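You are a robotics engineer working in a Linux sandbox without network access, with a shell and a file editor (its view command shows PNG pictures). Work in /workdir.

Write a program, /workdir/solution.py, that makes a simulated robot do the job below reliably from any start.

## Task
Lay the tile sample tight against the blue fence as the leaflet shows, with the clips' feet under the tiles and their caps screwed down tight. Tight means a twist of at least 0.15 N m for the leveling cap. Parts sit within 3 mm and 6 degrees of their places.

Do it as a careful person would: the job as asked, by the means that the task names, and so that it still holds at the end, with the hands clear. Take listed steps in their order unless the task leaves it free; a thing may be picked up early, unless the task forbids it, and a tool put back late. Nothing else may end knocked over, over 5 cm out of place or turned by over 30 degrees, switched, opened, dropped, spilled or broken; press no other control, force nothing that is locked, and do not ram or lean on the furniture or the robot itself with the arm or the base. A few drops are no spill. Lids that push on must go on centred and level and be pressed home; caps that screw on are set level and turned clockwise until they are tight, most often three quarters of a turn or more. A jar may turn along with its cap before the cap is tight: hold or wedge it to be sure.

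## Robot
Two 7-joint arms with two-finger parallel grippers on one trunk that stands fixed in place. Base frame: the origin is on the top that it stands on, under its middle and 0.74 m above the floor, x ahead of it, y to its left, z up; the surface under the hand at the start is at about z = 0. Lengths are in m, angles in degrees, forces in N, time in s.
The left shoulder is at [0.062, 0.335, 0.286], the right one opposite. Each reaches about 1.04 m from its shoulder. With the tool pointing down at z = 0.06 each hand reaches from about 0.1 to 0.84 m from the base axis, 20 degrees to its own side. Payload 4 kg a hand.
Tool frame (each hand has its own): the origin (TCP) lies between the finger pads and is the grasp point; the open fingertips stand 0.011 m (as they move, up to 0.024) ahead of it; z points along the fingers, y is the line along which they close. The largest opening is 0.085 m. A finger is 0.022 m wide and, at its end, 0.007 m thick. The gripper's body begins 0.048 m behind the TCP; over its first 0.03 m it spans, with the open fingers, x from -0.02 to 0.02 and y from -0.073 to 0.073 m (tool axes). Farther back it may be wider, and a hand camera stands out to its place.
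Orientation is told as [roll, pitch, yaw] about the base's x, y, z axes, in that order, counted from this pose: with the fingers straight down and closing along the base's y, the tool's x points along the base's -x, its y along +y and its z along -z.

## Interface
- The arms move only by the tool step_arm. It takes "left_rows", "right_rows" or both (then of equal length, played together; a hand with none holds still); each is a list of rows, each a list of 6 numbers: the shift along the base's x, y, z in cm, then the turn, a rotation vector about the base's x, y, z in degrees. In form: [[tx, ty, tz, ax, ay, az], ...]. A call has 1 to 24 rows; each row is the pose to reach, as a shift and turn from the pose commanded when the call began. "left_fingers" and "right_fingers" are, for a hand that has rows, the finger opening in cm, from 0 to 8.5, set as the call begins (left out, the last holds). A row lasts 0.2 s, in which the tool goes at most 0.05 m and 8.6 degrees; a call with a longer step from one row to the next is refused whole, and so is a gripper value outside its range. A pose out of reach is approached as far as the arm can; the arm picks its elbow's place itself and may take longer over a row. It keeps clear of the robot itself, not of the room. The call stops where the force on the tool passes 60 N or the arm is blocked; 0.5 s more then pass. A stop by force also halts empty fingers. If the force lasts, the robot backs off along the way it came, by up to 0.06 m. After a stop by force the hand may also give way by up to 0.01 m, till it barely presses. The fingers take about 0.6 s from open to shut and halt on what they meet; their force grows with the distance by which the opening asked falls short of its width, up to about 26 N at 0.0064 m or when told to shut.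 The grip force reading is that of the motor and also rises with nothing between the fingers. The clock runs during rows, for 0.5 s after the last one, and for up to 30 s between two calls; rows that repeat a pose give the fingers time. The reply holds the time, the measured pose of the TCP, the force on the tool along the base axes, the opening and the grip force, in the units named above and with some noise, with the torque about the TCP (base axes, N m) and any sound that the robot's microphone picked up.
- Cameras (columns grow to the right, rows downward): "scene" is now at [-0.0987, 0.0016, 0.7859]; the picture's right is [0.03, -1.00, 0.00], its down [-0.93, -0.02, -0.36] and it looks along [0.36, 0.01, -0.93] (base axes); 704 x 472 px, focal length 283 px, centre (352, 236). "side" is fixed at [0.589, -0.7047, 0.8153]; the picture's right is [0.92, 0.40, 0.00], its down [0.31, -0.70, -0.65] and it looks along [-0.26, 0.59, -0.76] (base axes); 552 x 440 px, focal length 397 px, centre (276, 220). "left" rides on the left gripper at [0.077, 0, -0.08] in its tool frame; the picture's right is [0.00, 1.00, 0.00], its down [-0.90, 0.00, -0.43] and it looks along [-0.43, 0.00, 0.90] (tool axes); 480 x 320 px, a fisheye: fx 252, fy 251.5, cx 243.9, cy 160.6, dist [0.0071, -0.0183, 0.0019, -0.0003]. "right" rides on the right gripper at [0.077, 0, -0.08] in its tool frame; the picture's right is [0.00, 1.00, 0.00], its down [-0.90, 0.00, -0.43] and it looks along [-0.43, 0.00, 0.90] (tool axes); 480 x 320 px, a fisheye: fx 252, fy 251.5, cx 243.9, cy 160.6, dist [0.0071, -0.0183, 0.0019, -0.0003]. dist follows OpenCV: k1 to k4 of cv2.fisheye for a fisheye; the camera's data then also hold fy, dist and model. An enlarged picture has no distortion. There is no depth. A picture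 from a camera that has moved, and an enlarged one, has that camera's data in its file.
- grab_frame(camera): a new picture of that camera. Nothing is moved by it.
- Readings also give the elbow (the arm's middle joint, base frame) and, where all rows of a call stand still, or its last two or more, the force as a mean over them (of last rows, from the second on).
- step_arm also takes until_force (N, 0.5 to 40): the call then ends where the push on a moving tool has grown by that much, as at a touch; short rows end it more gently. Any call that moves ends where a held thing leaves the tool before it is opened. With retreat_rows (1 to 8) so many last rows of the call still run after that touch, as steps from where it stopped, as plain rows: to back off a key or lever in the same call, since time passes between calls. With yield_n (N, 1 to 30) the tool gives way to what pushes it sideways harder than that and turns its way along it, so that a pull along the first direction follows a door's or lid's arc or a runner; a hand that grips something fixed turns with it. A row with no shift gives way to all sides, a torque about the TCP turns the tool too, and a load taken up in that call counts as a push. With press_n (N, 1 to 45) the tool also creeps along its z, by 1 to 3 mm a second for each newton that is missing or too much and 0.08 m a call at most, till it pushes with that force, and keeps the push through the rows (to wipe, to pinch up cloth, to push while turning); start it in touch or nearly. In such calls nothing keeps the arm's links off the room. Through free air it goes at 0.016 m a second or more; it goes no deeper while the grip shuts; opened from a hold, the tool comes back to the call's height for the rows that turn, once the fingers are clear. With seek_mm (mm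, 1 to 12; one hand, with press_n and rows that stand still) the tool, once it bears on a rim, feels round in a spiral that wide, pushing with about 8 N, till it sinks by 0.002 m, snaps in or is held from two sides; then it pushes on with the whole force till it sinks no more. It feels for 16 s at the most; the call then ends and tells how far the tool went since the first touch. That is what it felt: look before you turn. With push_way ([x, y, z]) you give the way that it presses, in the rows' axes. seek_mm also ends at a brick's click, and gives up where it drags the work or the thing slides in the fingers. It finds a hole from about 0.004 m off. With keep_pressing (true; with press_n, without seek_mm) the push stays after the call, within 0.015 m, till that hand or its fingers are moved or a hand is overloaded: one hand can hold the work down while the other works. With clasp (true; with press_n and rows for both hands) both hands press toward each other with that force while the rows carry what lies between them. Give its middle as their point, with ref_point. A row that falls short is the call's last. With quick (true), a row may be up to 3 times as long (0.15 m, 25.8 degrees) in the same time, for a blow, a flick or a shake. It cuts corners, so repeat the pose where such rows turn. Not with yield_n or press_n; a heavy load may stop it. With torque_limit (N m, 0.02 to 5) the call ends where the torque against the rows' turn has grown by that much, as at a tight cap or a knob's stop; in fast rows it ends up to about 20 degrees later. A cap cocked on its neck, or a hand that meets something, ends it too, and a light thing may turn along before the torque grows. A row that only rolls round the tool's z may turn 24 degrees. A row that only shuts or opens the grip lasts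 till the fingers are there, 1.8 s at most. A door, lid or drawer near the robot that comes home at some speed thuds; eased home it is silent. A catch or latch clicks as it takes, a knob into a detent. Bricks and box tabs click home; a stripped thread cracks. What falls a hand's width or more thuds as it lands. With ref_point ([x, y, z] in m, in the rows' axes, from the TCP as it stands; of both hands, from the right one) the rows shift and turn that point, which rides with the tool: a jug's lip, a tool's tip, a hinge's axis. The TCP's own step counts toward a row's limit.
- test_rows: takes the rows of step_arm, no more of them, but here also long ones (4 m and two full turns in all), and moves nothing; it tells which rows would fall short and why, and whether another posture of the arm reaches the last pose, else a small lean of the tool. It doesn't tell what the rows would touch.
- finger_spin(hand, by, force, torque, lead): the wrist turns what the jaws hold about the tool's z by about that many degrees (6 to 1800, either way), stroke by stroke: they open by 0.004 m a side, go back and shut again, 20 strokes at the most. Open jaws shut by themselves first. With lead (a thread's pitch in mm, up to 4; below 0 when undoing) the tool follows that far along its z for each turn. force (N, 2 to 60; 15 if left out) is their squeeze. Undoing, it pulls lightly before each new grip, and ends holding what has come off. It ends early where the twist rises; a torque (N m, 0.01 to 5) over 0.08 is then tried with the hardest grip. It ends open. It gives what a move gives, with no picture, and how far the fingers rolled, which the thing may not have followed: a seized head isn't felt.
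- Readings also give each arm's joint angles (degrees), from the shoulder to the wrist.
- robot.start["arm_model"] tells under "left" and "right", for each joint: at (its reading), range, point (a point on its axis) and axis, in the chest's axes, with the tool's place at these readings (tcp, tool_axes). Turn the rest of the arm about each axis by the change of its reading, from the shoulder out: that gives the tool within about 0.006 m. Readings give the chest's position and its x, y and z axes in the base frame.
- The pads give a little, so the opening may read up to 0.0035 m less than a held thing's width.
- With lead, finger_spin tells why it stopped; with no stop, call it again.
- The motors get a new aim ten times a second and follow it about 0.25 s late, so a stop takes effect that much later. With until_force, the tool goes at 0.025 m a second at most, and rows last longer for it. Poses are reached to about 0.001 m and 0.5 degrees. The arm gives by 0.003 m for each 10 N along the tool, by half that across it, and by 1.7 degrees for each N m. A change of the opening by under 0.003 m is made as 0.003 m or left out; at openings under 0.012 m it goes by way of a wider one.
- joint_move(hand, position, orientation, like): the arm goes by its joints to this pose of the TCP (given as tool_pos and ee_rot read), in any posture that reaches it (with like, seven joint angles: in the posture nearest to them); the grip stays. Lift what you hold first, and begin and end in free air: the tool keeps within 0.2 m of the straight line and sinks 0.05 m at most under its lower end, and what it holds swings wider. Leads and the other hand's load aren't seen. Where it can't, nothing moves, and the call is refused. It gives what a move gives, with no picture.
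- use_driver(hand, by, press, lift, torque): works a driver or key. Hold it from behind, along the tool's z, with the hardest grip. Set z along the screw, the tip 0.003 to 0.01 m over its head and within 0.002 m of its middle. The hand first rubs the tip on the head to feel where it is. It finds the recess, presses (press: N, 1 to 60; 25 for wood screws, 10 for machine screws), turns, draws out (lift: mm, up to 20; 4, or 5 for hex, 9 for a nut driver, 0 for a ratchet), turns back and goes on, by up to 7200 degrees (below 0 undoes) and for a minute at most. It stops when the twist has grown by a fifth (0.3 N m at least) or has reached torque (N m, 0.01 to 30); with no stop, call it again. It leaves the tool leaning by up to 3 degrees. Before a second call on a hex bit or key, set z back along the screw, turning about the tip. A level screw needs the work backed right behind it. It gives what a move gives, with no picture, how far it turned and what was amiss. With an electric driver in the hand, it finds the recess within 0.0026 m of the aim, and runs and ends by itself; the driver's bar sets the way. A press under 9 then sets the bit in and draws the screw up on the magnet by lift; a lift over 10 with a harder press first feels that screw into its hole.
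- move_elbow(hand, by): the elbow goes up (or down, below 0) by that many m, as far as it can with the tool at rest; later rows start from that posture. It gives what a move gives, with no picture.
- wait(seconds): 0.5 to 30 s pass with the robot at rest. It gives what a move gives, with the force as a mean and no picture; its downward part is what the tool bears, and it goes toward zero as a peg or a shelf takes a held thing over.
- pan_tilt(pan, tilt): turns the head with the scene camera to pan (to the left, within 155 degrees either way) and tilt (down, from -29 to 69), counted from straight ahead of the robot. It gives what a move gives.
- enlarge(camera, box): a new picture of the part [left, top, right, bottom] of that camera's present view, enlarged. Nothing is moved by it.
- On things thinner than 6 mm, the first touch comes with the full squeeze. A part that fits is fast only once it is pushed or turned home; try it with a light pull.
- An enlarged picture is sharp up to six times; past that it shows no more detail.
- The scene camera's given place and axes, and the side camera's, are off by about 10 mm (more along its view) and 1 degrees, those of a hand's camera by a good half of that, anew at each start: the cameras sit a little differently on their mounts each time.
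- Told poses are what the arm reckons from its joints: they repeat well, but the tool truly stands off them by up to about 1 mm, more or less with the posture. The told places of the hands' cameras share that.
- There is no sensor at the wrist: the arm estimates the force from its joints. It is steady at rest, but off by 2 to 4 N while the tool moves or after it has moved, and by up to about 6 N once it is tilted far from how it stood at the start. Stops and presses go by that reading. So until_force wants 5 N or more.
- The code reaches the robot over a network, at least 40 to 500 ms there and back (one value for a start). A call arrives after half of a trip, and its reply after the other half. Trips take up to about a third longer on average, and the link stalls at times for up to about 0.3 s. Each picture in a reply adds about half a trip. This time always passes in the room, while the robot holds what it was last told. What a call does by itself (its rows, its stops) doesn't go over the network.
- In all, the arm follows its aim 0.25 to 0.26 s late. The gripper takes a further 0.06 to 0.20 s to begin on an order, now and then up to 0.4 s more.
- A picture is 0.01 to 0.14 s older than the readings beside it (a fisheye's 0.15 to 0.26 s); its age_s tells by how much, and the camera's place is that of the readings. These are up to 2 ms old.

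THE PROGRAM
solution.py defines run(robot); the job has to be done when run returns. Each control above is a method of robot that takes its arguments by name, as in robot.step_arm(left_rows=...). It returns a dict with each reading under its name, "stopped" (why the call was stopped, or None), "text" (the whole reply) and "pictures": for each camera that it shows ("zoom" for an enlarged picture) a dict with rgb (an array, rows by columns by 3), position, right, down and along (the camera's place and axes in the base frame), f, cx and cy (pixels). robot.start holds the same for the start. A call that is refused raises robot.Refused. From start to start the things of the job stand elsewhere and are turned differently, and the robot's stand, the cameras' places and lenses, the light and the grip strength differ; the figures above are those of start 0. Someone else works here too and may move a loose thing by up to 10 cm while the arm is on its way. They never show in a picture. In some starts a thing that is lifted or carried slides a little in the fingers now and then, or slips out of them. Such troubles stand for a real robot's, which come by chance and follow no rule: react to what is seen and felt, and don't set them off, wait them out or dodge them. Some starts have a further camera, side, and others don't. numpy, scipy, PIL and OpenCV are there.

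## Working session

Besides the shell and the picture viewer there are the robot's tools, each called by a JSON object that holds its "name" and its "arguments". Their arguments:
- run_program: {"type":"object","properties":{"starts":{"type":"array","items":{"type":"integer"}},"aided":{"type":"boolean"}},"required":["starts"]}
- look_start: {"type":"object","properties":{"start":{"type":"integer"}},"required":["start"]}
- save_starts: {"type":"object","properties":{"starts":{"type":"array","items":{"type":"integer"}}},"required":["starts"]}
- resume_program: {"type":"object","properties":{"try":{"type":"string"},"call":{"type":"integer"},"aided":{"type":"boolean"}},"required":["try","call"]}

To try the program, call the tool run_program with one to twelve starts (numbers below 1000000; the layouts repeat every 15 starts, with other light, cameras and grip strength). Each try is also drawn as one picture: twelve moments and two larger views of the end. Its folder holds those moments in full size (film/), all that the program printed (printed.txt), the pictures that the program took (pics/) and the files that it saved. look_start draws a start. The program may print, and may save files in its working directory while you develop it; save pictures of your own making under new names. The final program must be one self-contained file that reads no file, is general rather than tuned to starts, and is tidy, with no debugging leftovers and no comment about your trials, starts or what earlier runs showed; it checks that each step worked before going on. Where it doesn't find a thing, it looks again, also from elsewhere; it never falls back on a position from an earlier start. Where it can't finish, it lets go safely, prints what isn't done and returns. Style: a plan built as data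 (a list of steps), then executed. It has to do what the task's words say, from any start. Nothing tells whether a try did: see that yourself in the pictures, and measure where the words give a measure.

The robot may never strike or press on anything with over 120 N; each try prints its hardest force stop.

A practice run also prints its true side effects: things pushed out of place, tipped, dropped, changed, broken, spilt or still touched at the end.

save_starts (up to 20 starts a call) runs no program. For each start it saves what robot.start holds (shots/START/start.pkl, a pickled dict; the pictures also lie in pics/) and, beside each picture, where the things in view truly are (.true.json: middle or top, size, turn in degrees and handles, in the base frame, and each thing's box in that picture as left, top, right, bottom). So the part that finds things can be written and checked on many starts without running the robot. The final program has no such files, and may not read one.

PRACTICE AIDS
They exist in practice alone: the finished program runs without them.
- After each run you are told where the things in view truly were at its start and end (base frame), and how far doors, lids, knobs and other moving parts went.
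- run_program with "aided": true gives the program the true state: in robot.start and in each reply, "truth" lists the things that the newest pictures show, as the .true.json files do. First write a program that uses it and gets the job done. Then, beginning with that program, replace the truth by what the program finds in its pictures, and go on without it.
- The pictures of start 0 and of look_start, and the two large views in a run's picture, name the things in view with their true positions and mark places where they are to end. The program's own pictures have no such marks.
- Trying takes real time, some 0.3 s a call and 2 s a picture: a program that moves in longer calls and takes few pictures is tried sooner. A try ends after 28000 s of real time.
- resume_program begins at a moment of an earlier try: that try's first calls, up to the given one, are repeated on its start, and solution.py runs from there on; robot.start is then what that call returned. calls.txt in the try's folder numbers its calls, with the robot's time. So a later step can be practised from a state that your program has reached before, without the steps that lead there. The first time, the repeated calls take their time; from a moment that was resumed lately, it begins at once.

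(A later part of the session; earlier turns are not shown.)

{"name": "resume_program", "arguments": {"try": "012_start0", "call": 99, "aided": true}}

```text
start 0: the program ran to its end; ended at 169 s after 24 calls; force stops 0; side effects: lev cap2 is still touched; picture: runs/013_start0/film.png
truly, at the start (base frame, m): short green floor tile middle [0.076, 0.124, 0.005], turned -131.0 degrees; short green floor tile middle [0.235, 0.364, 0.005], turned -106.0 degrees; short green floor tile middle [0.362, 0.198, 0.005], turned -61.0 degrees; short green floor tile middle [0.378, 0.373, 0.005], turned -70.0 degrees; long cream floor tile middle [0.493, 0.304, 0.005], turned -97.0 degrees; leveling clip middle [0.07, -0.129, 0.023], turned 156.0 degrees; leveling clip middle [0.216, -0.241, 0.023], turned -148.0 degrees; leveling clip middle [0.333, -0.413, 0.023], turned -95.0 degrees; leveling clip middle [0.337, -0.501, 0.023], turned -113.0 degrees; leveling cap middle [0.331, -0.273, 0.014], turned -64.0 degrees; leveling cap middle [0.25, -0.322, 0.014], turned 96.0 degrees; leveling cap middle [0.358, -0.362, 0.014], turned -165.0 degrees; leveling cap middle [0.433, -0.493, 0.014], turned 101.0 degrees; tile leaflet middle [0.561, -0.084, 0.133], turned -86.0 degrees
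truly, at the end (base frame, m): short green floor tile middle [0.076, 0.124, 0.005], turned -131.0 degrees; short green floor tile middle [0.235, 0.364, 0.005], turned -106.0 degrees; short green floor tile middle [0.363, -0.117, 0.02], turned -90.0 degrees; short green floor tile middle [0.378, 0.373, 0.005], turned -70.0 degrees; long cream floor tile middle [0.31, -0.053, 0.02], turned -91.0 degrees; leveling clip middle [0.07, -0.129, 0.023], turned 156.0 degrees; leveling clip middle [0.216, -0.241, 0.023], turned -148.0 degrees; leveling clip middle [0.336, -0.113, 0.035], turned -93.0 degrees; leveling clip middle [0.337, -0.501, 0.023], turned -113.0 degrees; leveling cap middle [0.331, -0.273, 0.014], turned -64.0 degrees; leveling cap middle [0.25, -0.322, 0.014], turned 96.0 degrees; leveling cap middle [0.336, -0.113, 0.048], turned -7.0 degrees; leveling cap middle [0.433, -0.493, 0.014], turned 101.0 degrees; tile leaflet middle [0.561, -0.084, 0.133], turned -86.0 degrees
1.6, 48.6, 40.7, 62.3]
more 152.2 [0.336, -0.1119, 0.0643] [-0.2, 0.1, -36.6] F [-0.1, 1.2, -1.7] T [-0.17, -0.2, 0.0] gap 0.0267 25.7 q [4.7, 39.7, -47.8, 121.6, 47.4, 39.9, 58.3]
more 153.7 [0.336, -0.1119, 0.0642] [-0.2, 0.1, -41.5] F [-0.9, 0.2, -1.8] T [-0.07, -0.19, -0.03] gap 0.0267 25.8 q [5.5, 39.1, -46.5, 121.6, 46.3, 39.2, 54.5]
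  truth more [('green', [0.363, -0.117, 0.02], -90.0, 0), ('cream', [0.31, -0.053, 0.02], -91.0, 0), ('clip', [0.337, -0.112, 0.035], -93.0, 0), ('cap', [0.337, -0.112, 0.048], 43.0, 0)]
more 155.3 [0.3361, -0.112, 0.0642] [-0.3, 0.1, -46.4] F [0.3, 1.1, -1.3] T [-0.05, 0.02, -0.05] gap 0.0267 25.5 q [6.2, 38.6, -45.3, 121.7, 45.2, 38.5, 50.8]
more 156.8 [0.3361, -0.112, 0.0642] [-0.3, 0.1, -51.7] F [1.1, -0.1, -2.1] T [0.03, 0.08, 0.06] gap 0.0267 25.7 q [7.1, 38.0, -43.8, 121.7, 43.9, 37.8, 46.7]
more 158.2 [0.3361, -0.1121, 0.0642] [-0.3, 0.1, -56.4] F [0.3, -0.2, -1.8] T [0.01, -0.08, 0.07] gap 0.0267 25.7 q [7.8, 37.5, -42.6, 121.7, 42.8, 37.2, 43.1]
more 159.7 [0.3361, -0.1121, 0.0642] [-0.3, 0.1, -61.7] F [-0.7, -0.2, -1.5] T [0.18, -0.11, 0.07] gap 0.0267 26.0 q [8.6, 37.0, -41.2, 121.8, 41.5, 36.4, 39.2]
  truth more [('green', [0.363, -0.117, 0.02], -90.0, 0), ('cream', [0.31, -0.053, 0.02], -91.0, 0), ('clip', [0.336, -0.112, 0.035], -93.0, 0), ('cap', [0.336, -0.112, 0.048], 23.0, 0)]
more 161.4 [0.3362, -0.1121, 0.0641] [-0.3, 0.1, -66.5] F [-0.5, 0.8, -1.0] T [-0.14, -0.12, 0.08] gap 0.0267 25.7 q [9.5, 36.5, -39.9, 121.8, 40.3, 35.8, 35.5]
more 162.8 [0.3363, -0.1121, 0.0641] [-0.3, 0.1, -71.5] F [-0.2, 0.5, -1.4] T [0.01, -0.11, 0.0] gap 0.0267 25.4 q [10.3, 36.0, -38.5, 121.8, 39.1, 35.2, 31.9]
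more 164.3 [0.3363, -0.1121, 0.0641] [-0.3, 0.1, -76.6] F [0.9, 1.4, -1.6] T [-0.11, 0.02, 0.01] gap 0.0267 25.9 q [11.2, 35.6, -37.1, 121.9, 37.7, 34.6, 28.1]
more 165.8 [0.3364, -0.1119, 0.064] [-0.3, 0.1, -81.6] F [0.1, -0.8, -1.4] T [-0.03, -0.03, 0.0] gap 0.0267 25.2 q [12.1, 35.2, -35.8, 121.8, 36.4, 34.1, 24.4]
  truth more [('green', [0.363, -0.117, 0.02], -90.0, 0), ('cream', [0.31, -0.053, 0.02], -91.0, 0), ('clip', [0.336, -0.112, 0.035], -93.0, 0), ('cap', [0.336, -0.112, 0.048], 3.0, 0)]
more 167.4 [0.3365, -0.112, 0.064] [-0.3, 0.0, -86.5] F [1.0, -0.3, -0.8] T [-0.01, 0.15, 0.02] gap 0.0267 26.0 q [13.0, 34.7, -34.4, 121.9, 35.1, 33.6, 20.7]
more 168.9 [0.3365, -0.1121, 0.064] [-0.3, 0.1, -91.6] F [1.2, 0.9, -1.8] T [-0.17, 0.08, -0.01] gap 0.0267 26.0 q [13.9, 34.3, -33.0, 121.9, 33.7, 33.0, 17.0]
```

```bash
cd /workdir; cat runs/013_start0/printed.txt | grep -v '^\[\]' | sed 's/gap.* q/q/' | cut -c1-200 | head -24
```

```text
turn 137.3 [0.3364, -0.1123, 0.0673] [-0.2, 0.0, 169.9] F [-0.3, -0.9, 5.9] T [-0.03, 0.16, 0.01] q [62.9, 31.8, 34.2, 124.0, -33.1, 33.3, -14.5]
grip 145.3 [0.3362, -0.1125, 0.0645] [0.0, 0.1, 10.0] F [0.0, -0.2, -2.0] T [0.12, -0.02, 0.02] q [-1.5, 45.7, -59.2, 121.6, 56.7, 47.3, 96.0]
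  stopped: stopped in row 2 (right hand): the torque grew by the amount asked; the commanded pose is now the measured one
turn 147.6 [0.3361, -0.1117, 0.0642] [-0.2, 0.1, -21.7] F [1.8, 0.9, -0.4] T [0.05, 0.14, -0.07] q [2.7, 41.5, -51.6, 121.5, 50.7, 42.2, 70.0]
['stopped in row 2 (right hand): the torque grew by the amount asked; the commanded pose is now the measured one']
  truth seated [('green', [0.363, -0.117, 0.02], -90.0, 0), ('cream', [0.311, -0.053, 0.02], -90.0, 0), ('clip', [0.337, -0.112, 0.035], -89.0, 0), ('cap', [0.337, -0.112, 0.048], 63.0, 0)]
more 149.3 [0.336, -0.1118, 0.0643] [-0.2, 0.1, -26.6] F [1.9, 0.5, -2.0] T [0.02, 0.18, 0.03] q [3.3, 40.9, -50.4, 121.6, 49.6, 41.4, 66.2]
more 150.8 [0.336, -0.1118, 0.0643] [-0.2, 0.1, -31.5] F [0.6, 0.8, -2.7] T [-0.09, -0.09, -0.03] q [4.0, 40.3, -49.1, 121.6, 48.6, 40.7, 62.3]
more 152.2 [0.336, -0.1119, 0.0643] [-0.2, 0.1, -36.6] F [-0.1, 1.2, -1.7] T [-0.17, -0.2, 0.0] q [4.7, 39.7, -47.8, 121.6, 47.4, 39.9, 58.3]
more 153.7 [0.336, -0.1119, 0.0642] [-0.2, 0.1, -41.5] F [-0.9, 0.2, -1.8] T [-0.07, -0.19, -0.03] q [5.5, 39.1, -46.5, 121.6, 46.3, 39.2, 54.5]
  truth more [('green', [0.363, -0.117, 0.02], -90.0, 0), ('cream', [0.31, -0.053, 0.02], -91.0, 0), ('clip', [0.337, -0.112, 0.035], -93.0, 0), ('cap', [0.337, -0.112, 0.048], 43.0, 0)]
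more 155.3 [0.3361, -0.112, 0.0642] [-0.3, 0.1, -46.4] F [0.3, 1.1, -1.3] T [-0.05, 0.02, -0.05] q [6.2, 38.6, -45.3, 121.7, 45.2, 38.5, 50.8]
more 156.8 [0.3361, -0.112, 0.0642] [-0.3, 0.1, -51.7] F [1.1, -0.1, -2.1] T [0.03, 0.08, 0.06] q [7.1, 38.0, -43.8, 121.7, 43.9, 37.8, 46.7]
more 158.2 [0.3361, -0.1121, 0.0642] [-0.3, 0.1, -56.4] F [0.3, -0.2, -1.8] T [0.01, -0.08, 0.07] q [7.8, 37.5, -42.6, 121.7, 42.8, 37.2, 43.1]
more 159.7 [0.3361, -0.1121, 0.0642] [-0.3, 0.1, -61.7] F [-0.7, -0.2, -1.5] T [0.18, -0.11, 0.07] q [8.6, 37.0, -41.2, 121.8, 41.5, 36.4, 39.2]
  truth more [('green', [0.363, -0.117, 0.02], -90.0, 0), ('cream', [0.31, -0.053, 0.02], -91.0, 0), ('clip', [0.336, -0.112, 0.035], -93.0, 0), ('cap', [0.336, -0.112, 0.048], 23.0, 0)]
more 161.4 [0.3362, -0.1121, 0.0641] [-0.3, 0.1, -66.5] F [-0.5, 0.8, -1.0] T [-0.14, -0.12, 0.08] q [9.5, 36.5, -39.9, 121.8, 40.3, 35.8, 35.5]
more 162.8 [0.3363, -0.1121, 0.0641] [-0.3, 0.1, -71.5] F [-0.2, 0.5, -1.4] T [0.01, -0.11, 0.0] q [10.3, 36.0, -38.5, 121.8, 39.1, 35.2, 31.9]
more 164.3 [0.3363, -0.1121, 0.0641] [-0.3, 0.1, -76.6] F [0.9, 1.4, -1.6] T [-0.11, 0.02, 0.01] q [11.2, 35.6, -37.1, 121.9, 37.7, 34.6, 28.1]
more 165.8 [0.3364, -0.1119, 0.064] [-0.3, 0.1, -81.6] F [0.1, -0.8, -1.4] T [-0.03, -0.03, 0.0] q [12.1, 35.2, -35.8, 121.8, 36.4, 34.1, 24.4]
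  truth more [('green', [0.363, -0.117, 0.02], -90.0, 0), ('cream', [0.31, -0.053, 0.02], -91.0, 0), ('clip', [0.336, -0.112, 0.035], -93.0, 0), ('cap', [0.336, -0.112, 0.048], 3.0, 0)]
more 167.4 [0.3365, -0.112, 0.064] [-0.3, 0.0, -86.5] F [1.0, -0.3, -0.8] T [-0.01, 0.15, 0.02] q [13.0, 34.7, -34.4, 121.9, 35.1, 33.6, 20.7]
more 168.9 [0.3365, -0.1121, 0.064] [-0.3, 0.1, -91.6] F [1.2, 0.9, -1.8] T [-0.17, 0.08, -0.01] q [13.9, 34.3, -33.0, 121.9, 33.7, 33.0, 17.0]
```

```bash
cd /workdir; ls; ls dev runs; cat dev/base.py
```

```text
dev
pics
runs
shots
solution.py
start0
v
dev:
ba.py
base.py
cam.py
fix0_left.pkl
fix0_right.pkl
kin.py
mont.py
ortho.py
t.py
truth.py

runs:
002_start0
003_start0
004_start0
005_start0
006_start0
007_start0
008_start0
009_start0
010_start0
011_start0
012_start0
013_start0
import numpy as np, cv2, pickle
from scipy.spatial.transform import Rotation as Rot
R0=np.diag([-1.,1,-1])
def Rz(a): return Rot.from_euler('z',a,degrees=True).as_matrix()
def rpy(r): return Rot.from_euler('xyz',r,degrees=True).as_matrix()@R0
class Dev:
    def __init__(s,robot):
        s.robot=robot; s.r=robot.start; s.log=[]
    def pose(s,h): return np.array(s.r[h+'_tool_pos']), rpy(s.r[h+'_ee_rot'])
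    def step(s,h,rows,fingers=None,**kw):
        kw[h+'_rows']=[[float(x) for x in r] for r in rows]
        if fingers is not None: kw[h+'_fingers']=fingers*100
        s.r=s.robot.step_arm(**kw)
        if s.r['stopped']: print('  stopped:',s.r['stopped'])
        return s.r
    def move(s,h,p=None,R=None,fingers=None,v=0.04,w=8,**kw):
        p0,Ra=s.pose(h)
        p=p0 if p is None else np.array(p,float); R=Ra if R is None else R
        rv=np.degrees(Rot.from_matrix(R@Ra.T).as_rotvec()); d=p-p0
        n=int(max(1,np.ceil(np.linalg.norm(d)/v),np.ceil(np.linalg.norm(rv)/w)))
        while n>0:
            m=min(n,24)
            r=s.step(h,[np.r_[d*100,rv]*(i+1)/n for i in range(m)],fingers,**kw)
            if r['stopped']: break
            d=d*(1-m/n); rv=rv*(1-m/n); n-=m
        return s.r
    def show(s,h,tag=''):
        r=s.r; print(tag,r['time_s'],r[h+'_tool_pos'],r[h+'_ee_rot'],'F',r[h+'_force'],'T',r[h+'_torque'],'gap',r[h+'_finger_gap'],r[h+'_finger_force'],'q',r[h+'_joint angles'])
    def snap(s,h,box=None,tag=''):
        z=s.robot.grab_frame(camera=h) if box is None else s.robot.enlarge(camera=h,box=[float(b) for b in box])
        pic=list(z['pictures'].values())[0]
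        s.log.append(dict(tag=tag,cam=h,pic=pic,r={k:v for k,v in s.r.items() if k not in('pictures','text')},keys=list(z)))
        return pic
    def zoom_at(s,h,P,half,tag=''):
        p,R=s.pose(h); c=p+R@[0.077,0,-0.08]
        A=R@np.array([[0,1,0],[-.9026,0,-.4305],[-.4305,0,.9026]]).T
        v=A.T@(np.array(P)-c); r=np.hypot(v[0],v[1]); th=np.arctan2(r,v[2])
        u=np.array([243.9,160.6])+252*th*v[:2]/max(r,1e-9)
        u=np.clip(u,[half*1.5,half],[480-half*1.5,320-half])
        return s.snap(h,[u[0]-half*1.5,u[1]-half,u[0]+half*1.5,u[1]+half],tag)
    def save(s,n='log.pkl'): pickle.dump(s.log,open(n,'wb'))
    def jm(s,h,p,o,like):
        s.r=s.robot.joint_move(hand=h,position=p,orientation=o,like=like)
    def still(s,h,n=2,fingers=None): return s.step(h,[[0]*6]*n,fingers)
    def fixed_zoom(s,cam,P,half,tag=''):
        c=s.robot.start['pictures'][cam]; d=np.array(P)-c['position']; z=d@c['along']
        u=np.array([d@c['right']/z*c['f']+c['cx'],d@c['down']/z*c['f']+c['cy']]); h=half*c['f']/z
        H,W=c['rgb'].shape[:2]
        return s.snap(cam,[max(0,u[0]-h),max(0,u[1]-h),min(W,u[0]+h),min(H,u[1]+h)],tag)
def B(u,v,z): return np.array([0.3878-v,0.0736-u,z])
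```

```bash
cd /workdir; cat dev/cam.py dev/ba.py dev/kin.py dev/truth.py dev/mont.py; cat solution.py | tail -60
```

```text
import numpy as np, cv2, pickle
from scipy.spatial.transform import Rotation as Rot
from scipy.optimize import least_squares
class Cam:
    def __init__(s,pic,fix=np.zeros(6)):
        s.pic=pic
        A=np.array([pic['right'],pic['down'],pic['along']],float).T
        U,_,V=np.linalg.svd(A); A=U@V
        s.p=np.array(pic['position'])+A@fix[:3]; s.A=A@Rot.from_rotvec(fix[3:]).as_matrix()
        s.f=np.array([pic['f'],pic.get('fy',pic['f'])]); s.c=np.array([pic['cx'],pic['cy']])+OFF
        s.k=pic.get('dist')
    def proj(s,P):
        v=(np.asarray(P,float)-s.p)@s.A
        if s.k is None: return v[...,:2]/v[...,2:]*s.f+s.c
        r=np.maximum(np.hypot(v[...,0],v[...,1]),1e-9); t=np.arctan2(r,v[...,2]); t2=t*t; k=s.k
        td=t*(1+t2*(k[0]+t2*(k[1]+t2*(k[2]+t2*k[3]))))
        return v[...,:2]*(td/r)[...,None]*s.f+s.c
    def ray(s,uv):
        m=(np.asarray(uv,float)-s.c)/s.f
        if s.k is None: v=np.concatenate([m,np.ones(m.shape[:-1]+(1,))],-1)
        else:
            td=np.maximum(np.linalg.norm(m,axis=-1),1e-9); t=td.copy(); k=s.k
            for _ in range(8):
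                t2=t*t; t=td/(1+t2*(k[0]+t2*(k[1]+t2*(k[2]+t2*k[3]))))
            v=np.concatenate([m*(np.sin(t)/td)[...,None],np.cos(t)[...,None]],-1)
        return v@s.A.T
    def plane(s,uv,z):
        d=s.ray(uv); return s.p+d*((z-s.p[2])/d[...,2])[...,None]
OFF=-0.5
def screws(rgb):
    f=rgb.astype(np.float32); b=(f[...,2]-f[...,0])/(f.sum(2)+20)
    m=(b>0.10).astype(np.uint8)
    cs,h=cv2.findContours(m,cv2.RETR_CCOMP,cv2.CHAIN_APPROX_NONE); out=[]
    for c,hh in zip(cs,h[0] if h is not None else []):
        if hh[3]<0 or cv2.contourArea(cs[hh[3]])<300: continue
        x,y,w,k=cv2.boundingRect(c)
        if w<4 or k<4: continue
        mm=np.zeros(m.shape,np.uint8); cv2.drawContours(mm,[c],-1,1,-1); mm=cv2.dilate(mm,np.ones((3,3)))
        R=f[...,0]; ring=cv2.dilate(mm,np.ones((3,3)))>mm
        lo=np.median(R[ring]); hi=R[mm>0].max()
        if hi<lo+40: continue
        wgt=np.clip((R-lo)/(hi-lo)-.2,0,.6)*mm
        Y,X=np.mgrid[:m.shape[0],:m.shape[1]]
        out.append([(wgt*X).sum()/wgt.sum(),(wgt*Y).sum()/wgt.sum()])
    return np.array(out).reshape(-1,2)
import sys; sys.path.insert(0,'dev')
import cam; from cam import *
L=pickle.load(open('runs/005_start0/log.pkl','rb'))
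S0=np.array([[0.3976,-0.1706,.03],[0.3987,0.05,.03],[0.3507,0.085,.03],[0.2105,0.085,.03]])
for hand in ('right','left'):
  obs=[]
  for i,e in enumerate(L):
    if e['cam']!=hand: continue
    c=Cam(e['pic'])
    for uv in screws(e['pic']['rgb']):
        P=c.plane(uv,.03); d=np.linalg.norm(S0-P,axis=1)
        if d.min()<.025: obs.append((i,d.argmin(),uv))
  for off in (0,-.5):
    cam.OFF=off
    def res(x):
        S=x[6:].reshape(4,3); return np.concatenate([(Cam(L[i]['pic'],x[:6]).proj(S[k])-uv)*252/L[i]['pic']['f'] for i,k,uv in obs])
    r=least_squares(res,np.r_[np.zeros(6),S0.ravel()],loss='soft_l1',f_scale=.3,x_scale=.01)
    S=r.x[6:].reshape(4,3)
    print(hand,off,len(obs),'rms',np.sqrt((r.fun**2).mean()).round(3),'fix mm',(r.x[:3]*1e3).round(2),np.degrees(r.x[3:6]).round(2))
  print((S*1e3).round(2)); u=(S[0]-S[1]); u[2]=0; u/=np.linalg.norm(u); v=np.array([-u[1],u[0],0]); print(np.degrees(np.arctan2(u[1],u[0])),((S-S[1])@np.array([u,v]).T*1e3).round(2).tolist())
  print({i:r.fun.reshape(-1,2)[[j for j,o in enumerate(obs) if o[0]==i]].mean(0).round(2).tolist() for i in sorted({o[0] for o in obs})})
  pickle.dump((r.x[:6],S),open(f'dev/fix0_{hand}.pkl','wb'))
import numpy as np,pickle
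from scipy.spatial.transform import Rotation as Rot
d=pickle.load(open('shots/0/start.pkl','rb'))
def zero(side):
    m=d['arm_model'][side]; P=np.array(m['point']); A=np.array(m['axis']); q=np.radians(m['at']); t=np.array(m['tcp']); R=np.array(m['tool_axes']).T
    for j in range(7):
        M=Rot.from_rotvec(-q[j]*A[j]/np.linalg.norm(A[j])).as_matrix()
        P[j+1:]=(P[j+1:]-P[j])@M.T+P[j]; A[j+1:]=A[j+1:]@M.T; t=M@(t-P[j])+P[j]; R=M@R
    return P,A,t,R
if __name__=='__main__':
  for s in ('left','right'):
    for x in zero(s): print(x.round(4).tolist())
import json,glob,numpy as np
def truth(s):
    T={}
    for f in glob.glob(f'shots/{s%15}/pics/*.true.json'):
        for t in json.load(open(f))['things']: T[(t['name'],tuple(t['centre']))]=t
    return [T[k] for k in sorted(T)]
import sys,cv2,numpy as np,pickle
def mont(ims,out,cols=3,w=None):
    if w: ims=[cv2.resize(i,(w,int(i.shape[0]*w/i.shape[1])),interpolation=cv2.INTER_AREA if w<i.shape[1] else cv2.INTER_CUBIC) for i in ims]
    H=max(i.shape[0] for i in ims); W=max(i.shape[1] for i in ims)
    rows=(len(ims)+cols-1)//cols
    M=np.zeros((rows*H,cols*W,3),np.uint8)
    for k,i in enumerate(ims): M[k//cols*H:k//cols*H+i.shape[0],k%cols*W:k%cols*W+i.shape[1]]=i
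    cv2.imwrite(out,M)
def lab(im,t):
    im=np.ascontiguousarray(im).copy(); cv2.putText(im,str(t),(4,16),0,.5,(255,0,255),1,cv2.LINE_AA); return im
if __name__=='__main__':
    L=pickle.load(open(sys.argv[1],'rb'))
    idx=eval(sys.argv[2]) if len(sys.argv)>2 else range(len(L))
    mont([lab(L[i]['pic']['rgb'][:,:,::-1],f"{i} {L[i]['tag']}") for i in idx],'v/a.png',int(sys.argv[3]) if len(sys.argv)>3 else 3,int(sys.argv[4]) if len(sys.argv)>4 else None)
    def step(s,h,rows,fingers=None,**kw):
        kw[h+'_rows']=[[float(x) for x in r] for r in rows]
        if fingers is not None: kw[h+'_fingers']=fingers*100
        s.r=s.robot.step_arm(**kw)
        if s.r['stopped']: print('  stopped:',s.r['stopped'])
        return s.r
    def move(s,h,p=None,R=None,fingers=None,v=0.04,w=8,**kw):
        p0,Ra=s.pose(h)
        p=p0 if p is None else np.array(p,float); R=Ra if R is None else R
        rv=np.degrees(Rot.from_matrix(R@Ra.T).as_rotvec()); d=p-p0
        n=int(max(1,np.ceil(np.linalg.norm(d)/v),np.ceil(np.linalg.norm(rv)/w)))
        while n>0:
            m=min(n,24)
            r=s.step(h,[np.r_[d*100,rv]*(i+1)/n for i in range(m)],fingers,**kw)
            if r['stopped']: break
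            d=d*(1-m/n); rv=rv*(1-m/n); n-=m
        return s.r
    def show(s,h,tag=''):
        r=s.r; print(tag,r['time_s'],r[h+'_tool_pos'],r[h+'_ee_rot'],'F',r[h+'_force'],'T',r[h+'_torque'],'gap',r[h+'_finger_gap'],r[h+'_finger_force'],'q',r[h+'_joint angles'])
    def snap(s,h,box=None,tag=''):
        z=s.robot.grab_frame(camera=h) if box is None else s.robot.enlarge(camera=h,box=[float(b) for b in box])
        pic=list(z['pictures'].values())[0]
        s.log.append(dict(tag=tag,cam=h,pic=pic,r={k:v for k,v in s.r.items() if k not in('pictures','text')},keys=list(z)))
        return pic
    def zoom_at(s,h,P,half,tag=''):
        p,R=s.pose(h); c=p+R@[0.077,0,-0.08]
        A=R@np.array([[0,1,0],[-.9026,0,-.4305],[-.4305,0,.9026]]).T
        v=A.T@(np.array(P)-c); r=np.hypot(v[0],v[1]); th=np.arctan2(r,v[2])
        u=np.array([243.9,160.6])+252*th*v[:2]/max(r,1e-9)
        u=np.clip(u,[half*1.5,half],[480-half*1.5,320-half])
        return s.snap(h,[u[0]-half*1.5,u[1]-half,u[0]+half*1.5,u[1]+half],tag)
    def save(s,n='log.pkl'): pickle.dump(s.log,open(n,'wb'))
    def jm(s,h,p,o,like):
        s.r=s.robot.joint_move(hand=h,position=p,orientation=o,like=like)
    def still(s,h,n=2,fingers=None): return s.step(h,[[0]*6]*n,fingers)
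    def fixed_zoom(s,cam,P,half,tag=''):
        c=s.robot.start['pictures'][cam]; d=np.array(P)-c['position']; z=d@c['along']
        u=np.array([d@c['right']/z*c['f']+c['cx'],d@c['down']/z*c['f']+c['cy']]); h=half*c['f']/z
        H,W=c['rgb'].shape[:2]
        return s.snap(cam,[max(0,u[0]-h),max(0,u[1]-h),min(W,u[0]+h),min(H,u[1]+h)],tag)
def B(u,v,z): return np.array([0.3878-v,0.0736-u,z])
def T(d,tag):
    print('  truth',tag,[(t['name'].split()[1],t['centre'],t['yaw'],t['tilt']) for t in d.robot.grab_frame(camera='scene')['truth'] if 0.15<t['centre'][0]<.41 and -.2<t['centre'][1]<.1])
def extra(r): return [l for l in r['text'].split('\n') if not l.startswith(('left','right','chest','head','time'))]
def run(robot):
    d=Dev(robot); Y=lambda a:rpy([0,0,a]); h='right'
    c=d.pose(h)[0][:2]
    def turn(a,**kw):
        n=int(np.ceil(abs(a)/20)); e=(c-d.pose(h)[0][:2])*100*0
        return d.step(h,[[e[0],e[1],0,0,0,a*i/n] for i in range(1,n+1)],**kw)
    turn(-100,press_n=5); d.show(h,'turn')
    for k in range(9):
        d.still(h,2,.036); turn(200); d.move(h,[*c,d.pose(h)[0][2]]); d.still(h,3,.015); d.show(h,'grip')
        r=turn(-200,press_n=5,torque_limit=.12); d.show(h,'turn'); print(extra(r))
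        if r['stopped']: break
    T(d,'seated')
    for k in range(14):
        r=d.step(h,[[0,0,0,0,0,-2.5*i] for i in (1,2,2,2)]); d.show(h,'more'); print(extra(r) or '',end='')
        if k%4==3: T(d,'more')
    d.save()
```

```bash
cd /workdir; cut -c1-260 runs/013_start0/printed.txt; cat runs/013_start0/calls.txt | tail -30 | cut -c1-200; cat dev/ortho.py; python3 dev/kin.py
```

```text
turn 137.3 [0.3364, -0.1123, 0.0673] [-0.2, 0.0, 169.9] F [-0.3, -0.9, 5.9] T [-0.03, 0.16, 0.01] gap 0.026 24.5 q [62.9, 31.8, 34.2, 124.0, -33.1, 33.3, -14.5]
grip 145.3 [0.3362, -0.1125, 0.0645] [0.0, 0.1, 10.0] F [0.0, -0.2, -2.0] T [0.12, -0.02, 0.02] gap 0.0267 25.5 q [-1.5, 45.7, -59.2, 121.6, 56.7, 47.3, 96.0]
  stopped: stopped in row 2 (right hand): the torque grew by the amount asked; the commanded pose is now the measured one
turn 147.6 [0.3361, -0.1117, 0.0642] [-0.2, 0.1, -21.7] F [1.8, 0.9, -0.4] T [0.05, 0.14, -0.07] gap 0.0267 25.9 q [2.7, 41.5, -51.6, 121.5, 50.7, 42.2, 70.0]
['stopped in row 2 (right hand): the torque grew by the amount asked; the commanded pose is now the measured one']
  truth seated [('green', [0.363, -0.117, 0.02], -90.0, 0), ('cream', [0.311, -0.053, 0.02], -90.0, 0), ('clip', [0.337, -0.112, 0.035], -89.0, 0), ('cap', [0.337, -0.112, 0.048], 63.0, 0)]
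more 149.3 [0.336, -0.1118, 0.0643] [-0.2, 0.1, -26.6] F [1.9, 0.5, -2.0] T [0.02, 0.18, 0.03] gap 0.0267 26.0 q [3.3, 40.9, -50.4, 121.6, 49.6, 41.4, 66.2]
more 150.8 [0.336, -0.1118, 0.0643] [-0.2, 0.1, -31.5] F [0.6, 0.8, -2.7] T [-0.09, -0.09, -0.03] gap 0.0267 26.2 q [4.0, 40.3, -49.1, 121.6, 48.6, 40.7, 62.3]
more 152.2 [0.336, -0.1119, 0.0643] [-0.2, 0.1, -36.6] F [-0.1, 1.2, -1.7] T [-0.17, -0.2, 0.0] gap 0.0267 25.7 q [4.7, 39.7, -47.8, 121.6, 47.4, 39.9, 58.3]
more 153.7 [0.336, -0.1119, 0.0642] [-0.2, 0.1, -41.5] F [-0.9, 0.2, -1.8] T [-0.07, -0.19, -0.03] gap 0.0267 25.8 q [5.5, 39.1, -46.5, 121.6, 46.3, 39.2, 54.5]
  truth more [('green', [0.363, -0.117, 0.02], -90.0, 0), ('cream', [0.31, -0.053, 0.02], -91.0, 0), ('clip', [0.337, -0.112, 0.035], -93.0, 0), ('cap', [0.337, -0.112, 0.048], 43.0, 0)]
more 155.3 [0.3361, -0.112, 0.0642] [-0.3, 0.1, -46.4] F [0.3, 1.1, -1.3] T [-0.05, 0.02, -0.05] gap 0.0267 25.5 q [6.2, 38.6, -45.3, 121.7, 45.2, 38.5, 50.8]
more 156.8 [0.3361, -0.112, 0.0642] [-0.3, 0.1, -51.7] F [1.1, -0.1, -2.1] T [0.03, 0.08, 0.06] gap 0.0267 25.7 q [7.1, 38.0, -43.8, 121.7, 43.9, 37.8, 46.7]
more 158.2 [0.3361, -0.1121, 0.0642] [-0.3, 0.1, -56.4] F [0.3, -0.2, -1.8] T [0.01, -0.08, 0.07] gap 0.0267 25.7 q [7.8, 37.5, -42.6, 121.7, 42.8, 37.2, 43.1]
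more 159.7 [0.3361, -0.1121, 0.0642] [-0.3, 0.1, -61.7] F [-0.7, -0.2, -1.5] T [0.18, -0.11, 0.07] gap 0.0267 26.0 q [8.6, 37.0, -41.2, 121.8, 41.5, 36.4, 39.2]
  truth more [('green', [0.363, -0.117, 0.02], -90.0, 0), ('cream', [0.31, -0.053, 0.02], -91.0, 0), ('clip', [0.336, -0.112, 0.035], -93.0, 0), ('cap', [0.336, -0.112, 0.048], 23.0, 0)]
more 161.4 [0.3362, -0.1121, 0.0641] [-0.3, 0.1, -66.5] F [-0.5, 0.8, -1.0] T [-0.14, -0.12, 0.08] gap 0.0267 25.7 q [9.5, 36.5, -39.9, 121.8, 40.3, 35.8, 35.5]
more 162.8 [0.3363, -0.1121, 0.0641] [-0.3, 0.1, -71.5] F [-0.2, 0.5, -1.4] T [0.01, -0.11, 0.0] gap 0.0267 25.4 q [10.3, 36.0, -38.5, 121.8, 39.1, 35.2, 31.9]
more 164.3 [0.3363, -0.1121, 0.0641] [-0.3, 0.1, -76.6] F [0.9, 1.4, -1.6] T [-0.11, 0.02, 0.01] gap 0.0267 25.9 q [11.2, 35.6, -37.1, 121.9, 37.7, 34.6, 28.1]
more 165.8 [0.3364, -0.1119, 0.064] [-0.3, 0.1, -81.6] F [0.1, -0.8, -1.4] T [-0.03, -0.03, 0.0] gap 0.0267 25.2 q [12.1, 35.2, -35.8, 121.8, 36.4, 34.1, 24.4]
  truth more [('green', [0.363, -0.117, 0.02], -90.0, 0), ('cream', [0.31, -0.053, 0.02], -91.0, 0), ('clip', [0.336, -0.112, 0.035], -93.0, 0), ('cap', [0.336, -0.112, 0.048], 3.0, 0)]
more 167.4 [0.3365, -0.112, 0.064] [-0.3, 0.0, -86.5] F [1.0, -0.3, -0.8] T [-0.01, 0.15, 0.02] gap 0.0267 26.0 q [13.0, 34.7, -34.4, 121.9, 35.1, 33.6, 20.7]
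more 168.9 [0.3365, -0.1121, 0.064] [-0.3, 0.1, -91.6] F [1.2, 0.9, -1.8] T [-0.17, 0.08, -0.01] gap 0.0267 26.0 q [13.9, 34.3, -33.0, 121.9, 33.7, 33.0, 17.0]
94 128.3 s grab_frame
95 130.2 s step_arm
96 130.4 s grab_frame
97 131.5 s step_arm
98 133.8 s step_arm
99 133.9 s grab_frame
100 137.3 s step_arm
101 139.0 s step_arm
102 142.8 s step_arm
103 143.6 s step_arm
104 145.3 s step_arm
105 147.6 s step_arm
106 147.8 s grab_frame
107 149.3 s step_arm
108 150.8 s step_arm
109 152.2 s step_arm
110 153.7 s step_arm
111 153.8 s grab_frame
112 155.3 s step_arm
113 156.8 s step_arm
114 158.2 s step_arm
115 159.7 s step_arm
116 159.8 s grab_frame
117 161.4 s step_arm
118 162.8 s step_arm
119 164.3 s step_arm
120 165.8 s step_arm
121 165.9 s grab_frame
122 167.4 s step_arm
123 168.9 s step_arm
import sys; sys.path.insert(0,'dev')
from cam import *
from mont import *
L=pickle.load(open('runs/005_start0/log.pkl','rb'))
fix,S=pickle.load(open('dev/fix0_right.pkl','rb'))
u=(S[0]-S[1]); u/=np.linalg.norm(u); v=S[3]-S[2]; v-=u*(u@v); v/=np.linalg.norm(v); n=np.cross(v,u)
O=S[1]-u*.025+v*.010   # guess of inner corner, at screw height
def ortho(i,u0,u1,v0,v1,dz,s=.00025):
    U,V=np.meshgrid(np.arange(u0,u1,s),np.arange(v0,v1,s))
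    P=O+U[...,None]*u+V[...,None]*v+dz*n
    q=Cam(L[i]['pic'],fix).proj(P).astype(np.float32)
    return cv2.remap(L[i]['pic']['rgb'],q[...,0],q[...,1],cv2.INTER_CUBIC),(q[...,0]>1)&(q[...,1]>1)&(q[...,0]<478)&(q[...,1]<L[i]['pic']['rgb'].shape[0]-2)
if __name__=='__main__':
    print(n)
    for name,box,views in [('ribend',(.17,.25,.17,.19),[0,1,2,3,4,5,6,7,10,11,18,19]),('front',(.12,.2,.197,.207),[0,1,2,4,5,6,7,10,18]),('fence',(.05,.2,-.026,-.014),[0,1,2,3,4,5,6,7,16]),('ribs',(.09,.17,.05,.15),[0,1,2,3,4,5,6,7,10,16])]:
        out=[]
        for dz in np.arange(-.018,.003,.001):
            ims=[]
            for i in views:
                a,m=ortho(i,*box,dz,.0005)
                if m.mean()>.95:
                    g=cv2.GaussianBlur(a.mean(2),(0,0),1); g=g-cv2.GaussianBlur(g,(0,0),4); ims.append(g/g.std())
            out.append((round(dz*1e3),round(float(np.mean(ims,0).std()),3)))
        print(name,len(ims),sorted(out,key=lambda t:-t[1])[:4])
    ims=[]
    for dz in (-.001,-.009):
        acc=0;w=0
        for i in [0,1,2,3,4,5,6,7,8,9]:
            a,m=ortho(i,-.03,.29,-.03,.215,dz,.0005); m&=a.max(2)>45; acc=acc+a*m[...,None].astype(float); w=w+m
        im=(acc/np.maximum(w,1)[...,None]).astype(np.uint8)[:,:,::-1].copy()
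        ims.append(im)
        g=im.astype(float)
        def edges(p,o,name):
            d=np.abs(np.gradient(cv2.GaussianBlur(p[None],(0,0),1)[0],axis=0)).sum(-1)
            k=[j for j in range(1,len(d)-1) if d[j]>d[j-1] and d[j]>=d[j+1] and d[j]>7]
            print(dz,name,[(round((j+.5*(d[j-1]-d[j+1])/(d[j-1]-2*d[j]+d[j+1]))*.5+o,1),int(d[j])) for j in k])
        edges(g[200:380].mean(0),-30,'u'); edges(g[:,250:380].mean(1),-30,'v');edges(g[30:50].mean(0),-30,'u fence'); edges(g[:,25:40].mean(1),-30,'v fence')
    mont(ims,'v/a.png',2)
[[0.06, 0.33, -0.1283], [0.06, 0.3354, 0.0], [0.06, 0.3417, 0.2104], [0.06, 0.3354, 0.4208], [0.06, 0.329, 0.6292], [0.06, 0.3288, 0.7351], [0.0599, 0.3286, 0.9025]]
[[0.0, 0.0, -1.0], [-0.0, 1.0, 0.0], [0.0, 0.0, 1.0], [-0.0, 1.0, 0.0001], [-0.0, 0.0, 1.0], [-0.0001, 1.0, 0.0], [0.0, -0.0001, 1.0]]
[0.0599, 0.3286, 1.0446]
[[-1.0, 0.0002, 0.0], [-0.0002, -1.0, -0.0001], [0.0, -0.0001, 1.0]]
[[0.06, -0.33, -0.1283], [0.06, -0.3353, 0.0], [0.0601, -0.3418, 0.2104], [0.0601, -0.3355, 0.4208], [0.0602, -0.329, 0.6292], [0.0602, -0.3288, 0.7351], [0.0602, -0.3287, 0.9025]]
[[0.0, 0.0, 1.0], [0.0, 1.0, 0.0], [-0.0001, -0.0001, -1.0], [0.0001, 1.0, -0.0001], [-0.0001, -0.0001, -1.0], [0.0001, 1.0, -0.0001], [-0.0001, -0.0, -1.0]]
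[0.0602, -0.3287, 1.0446]
[[-1.0, -0.0001, 0.0001], [0.0001, -1.0, 0.0], [0.0001, 0.0, 1.0]]
```

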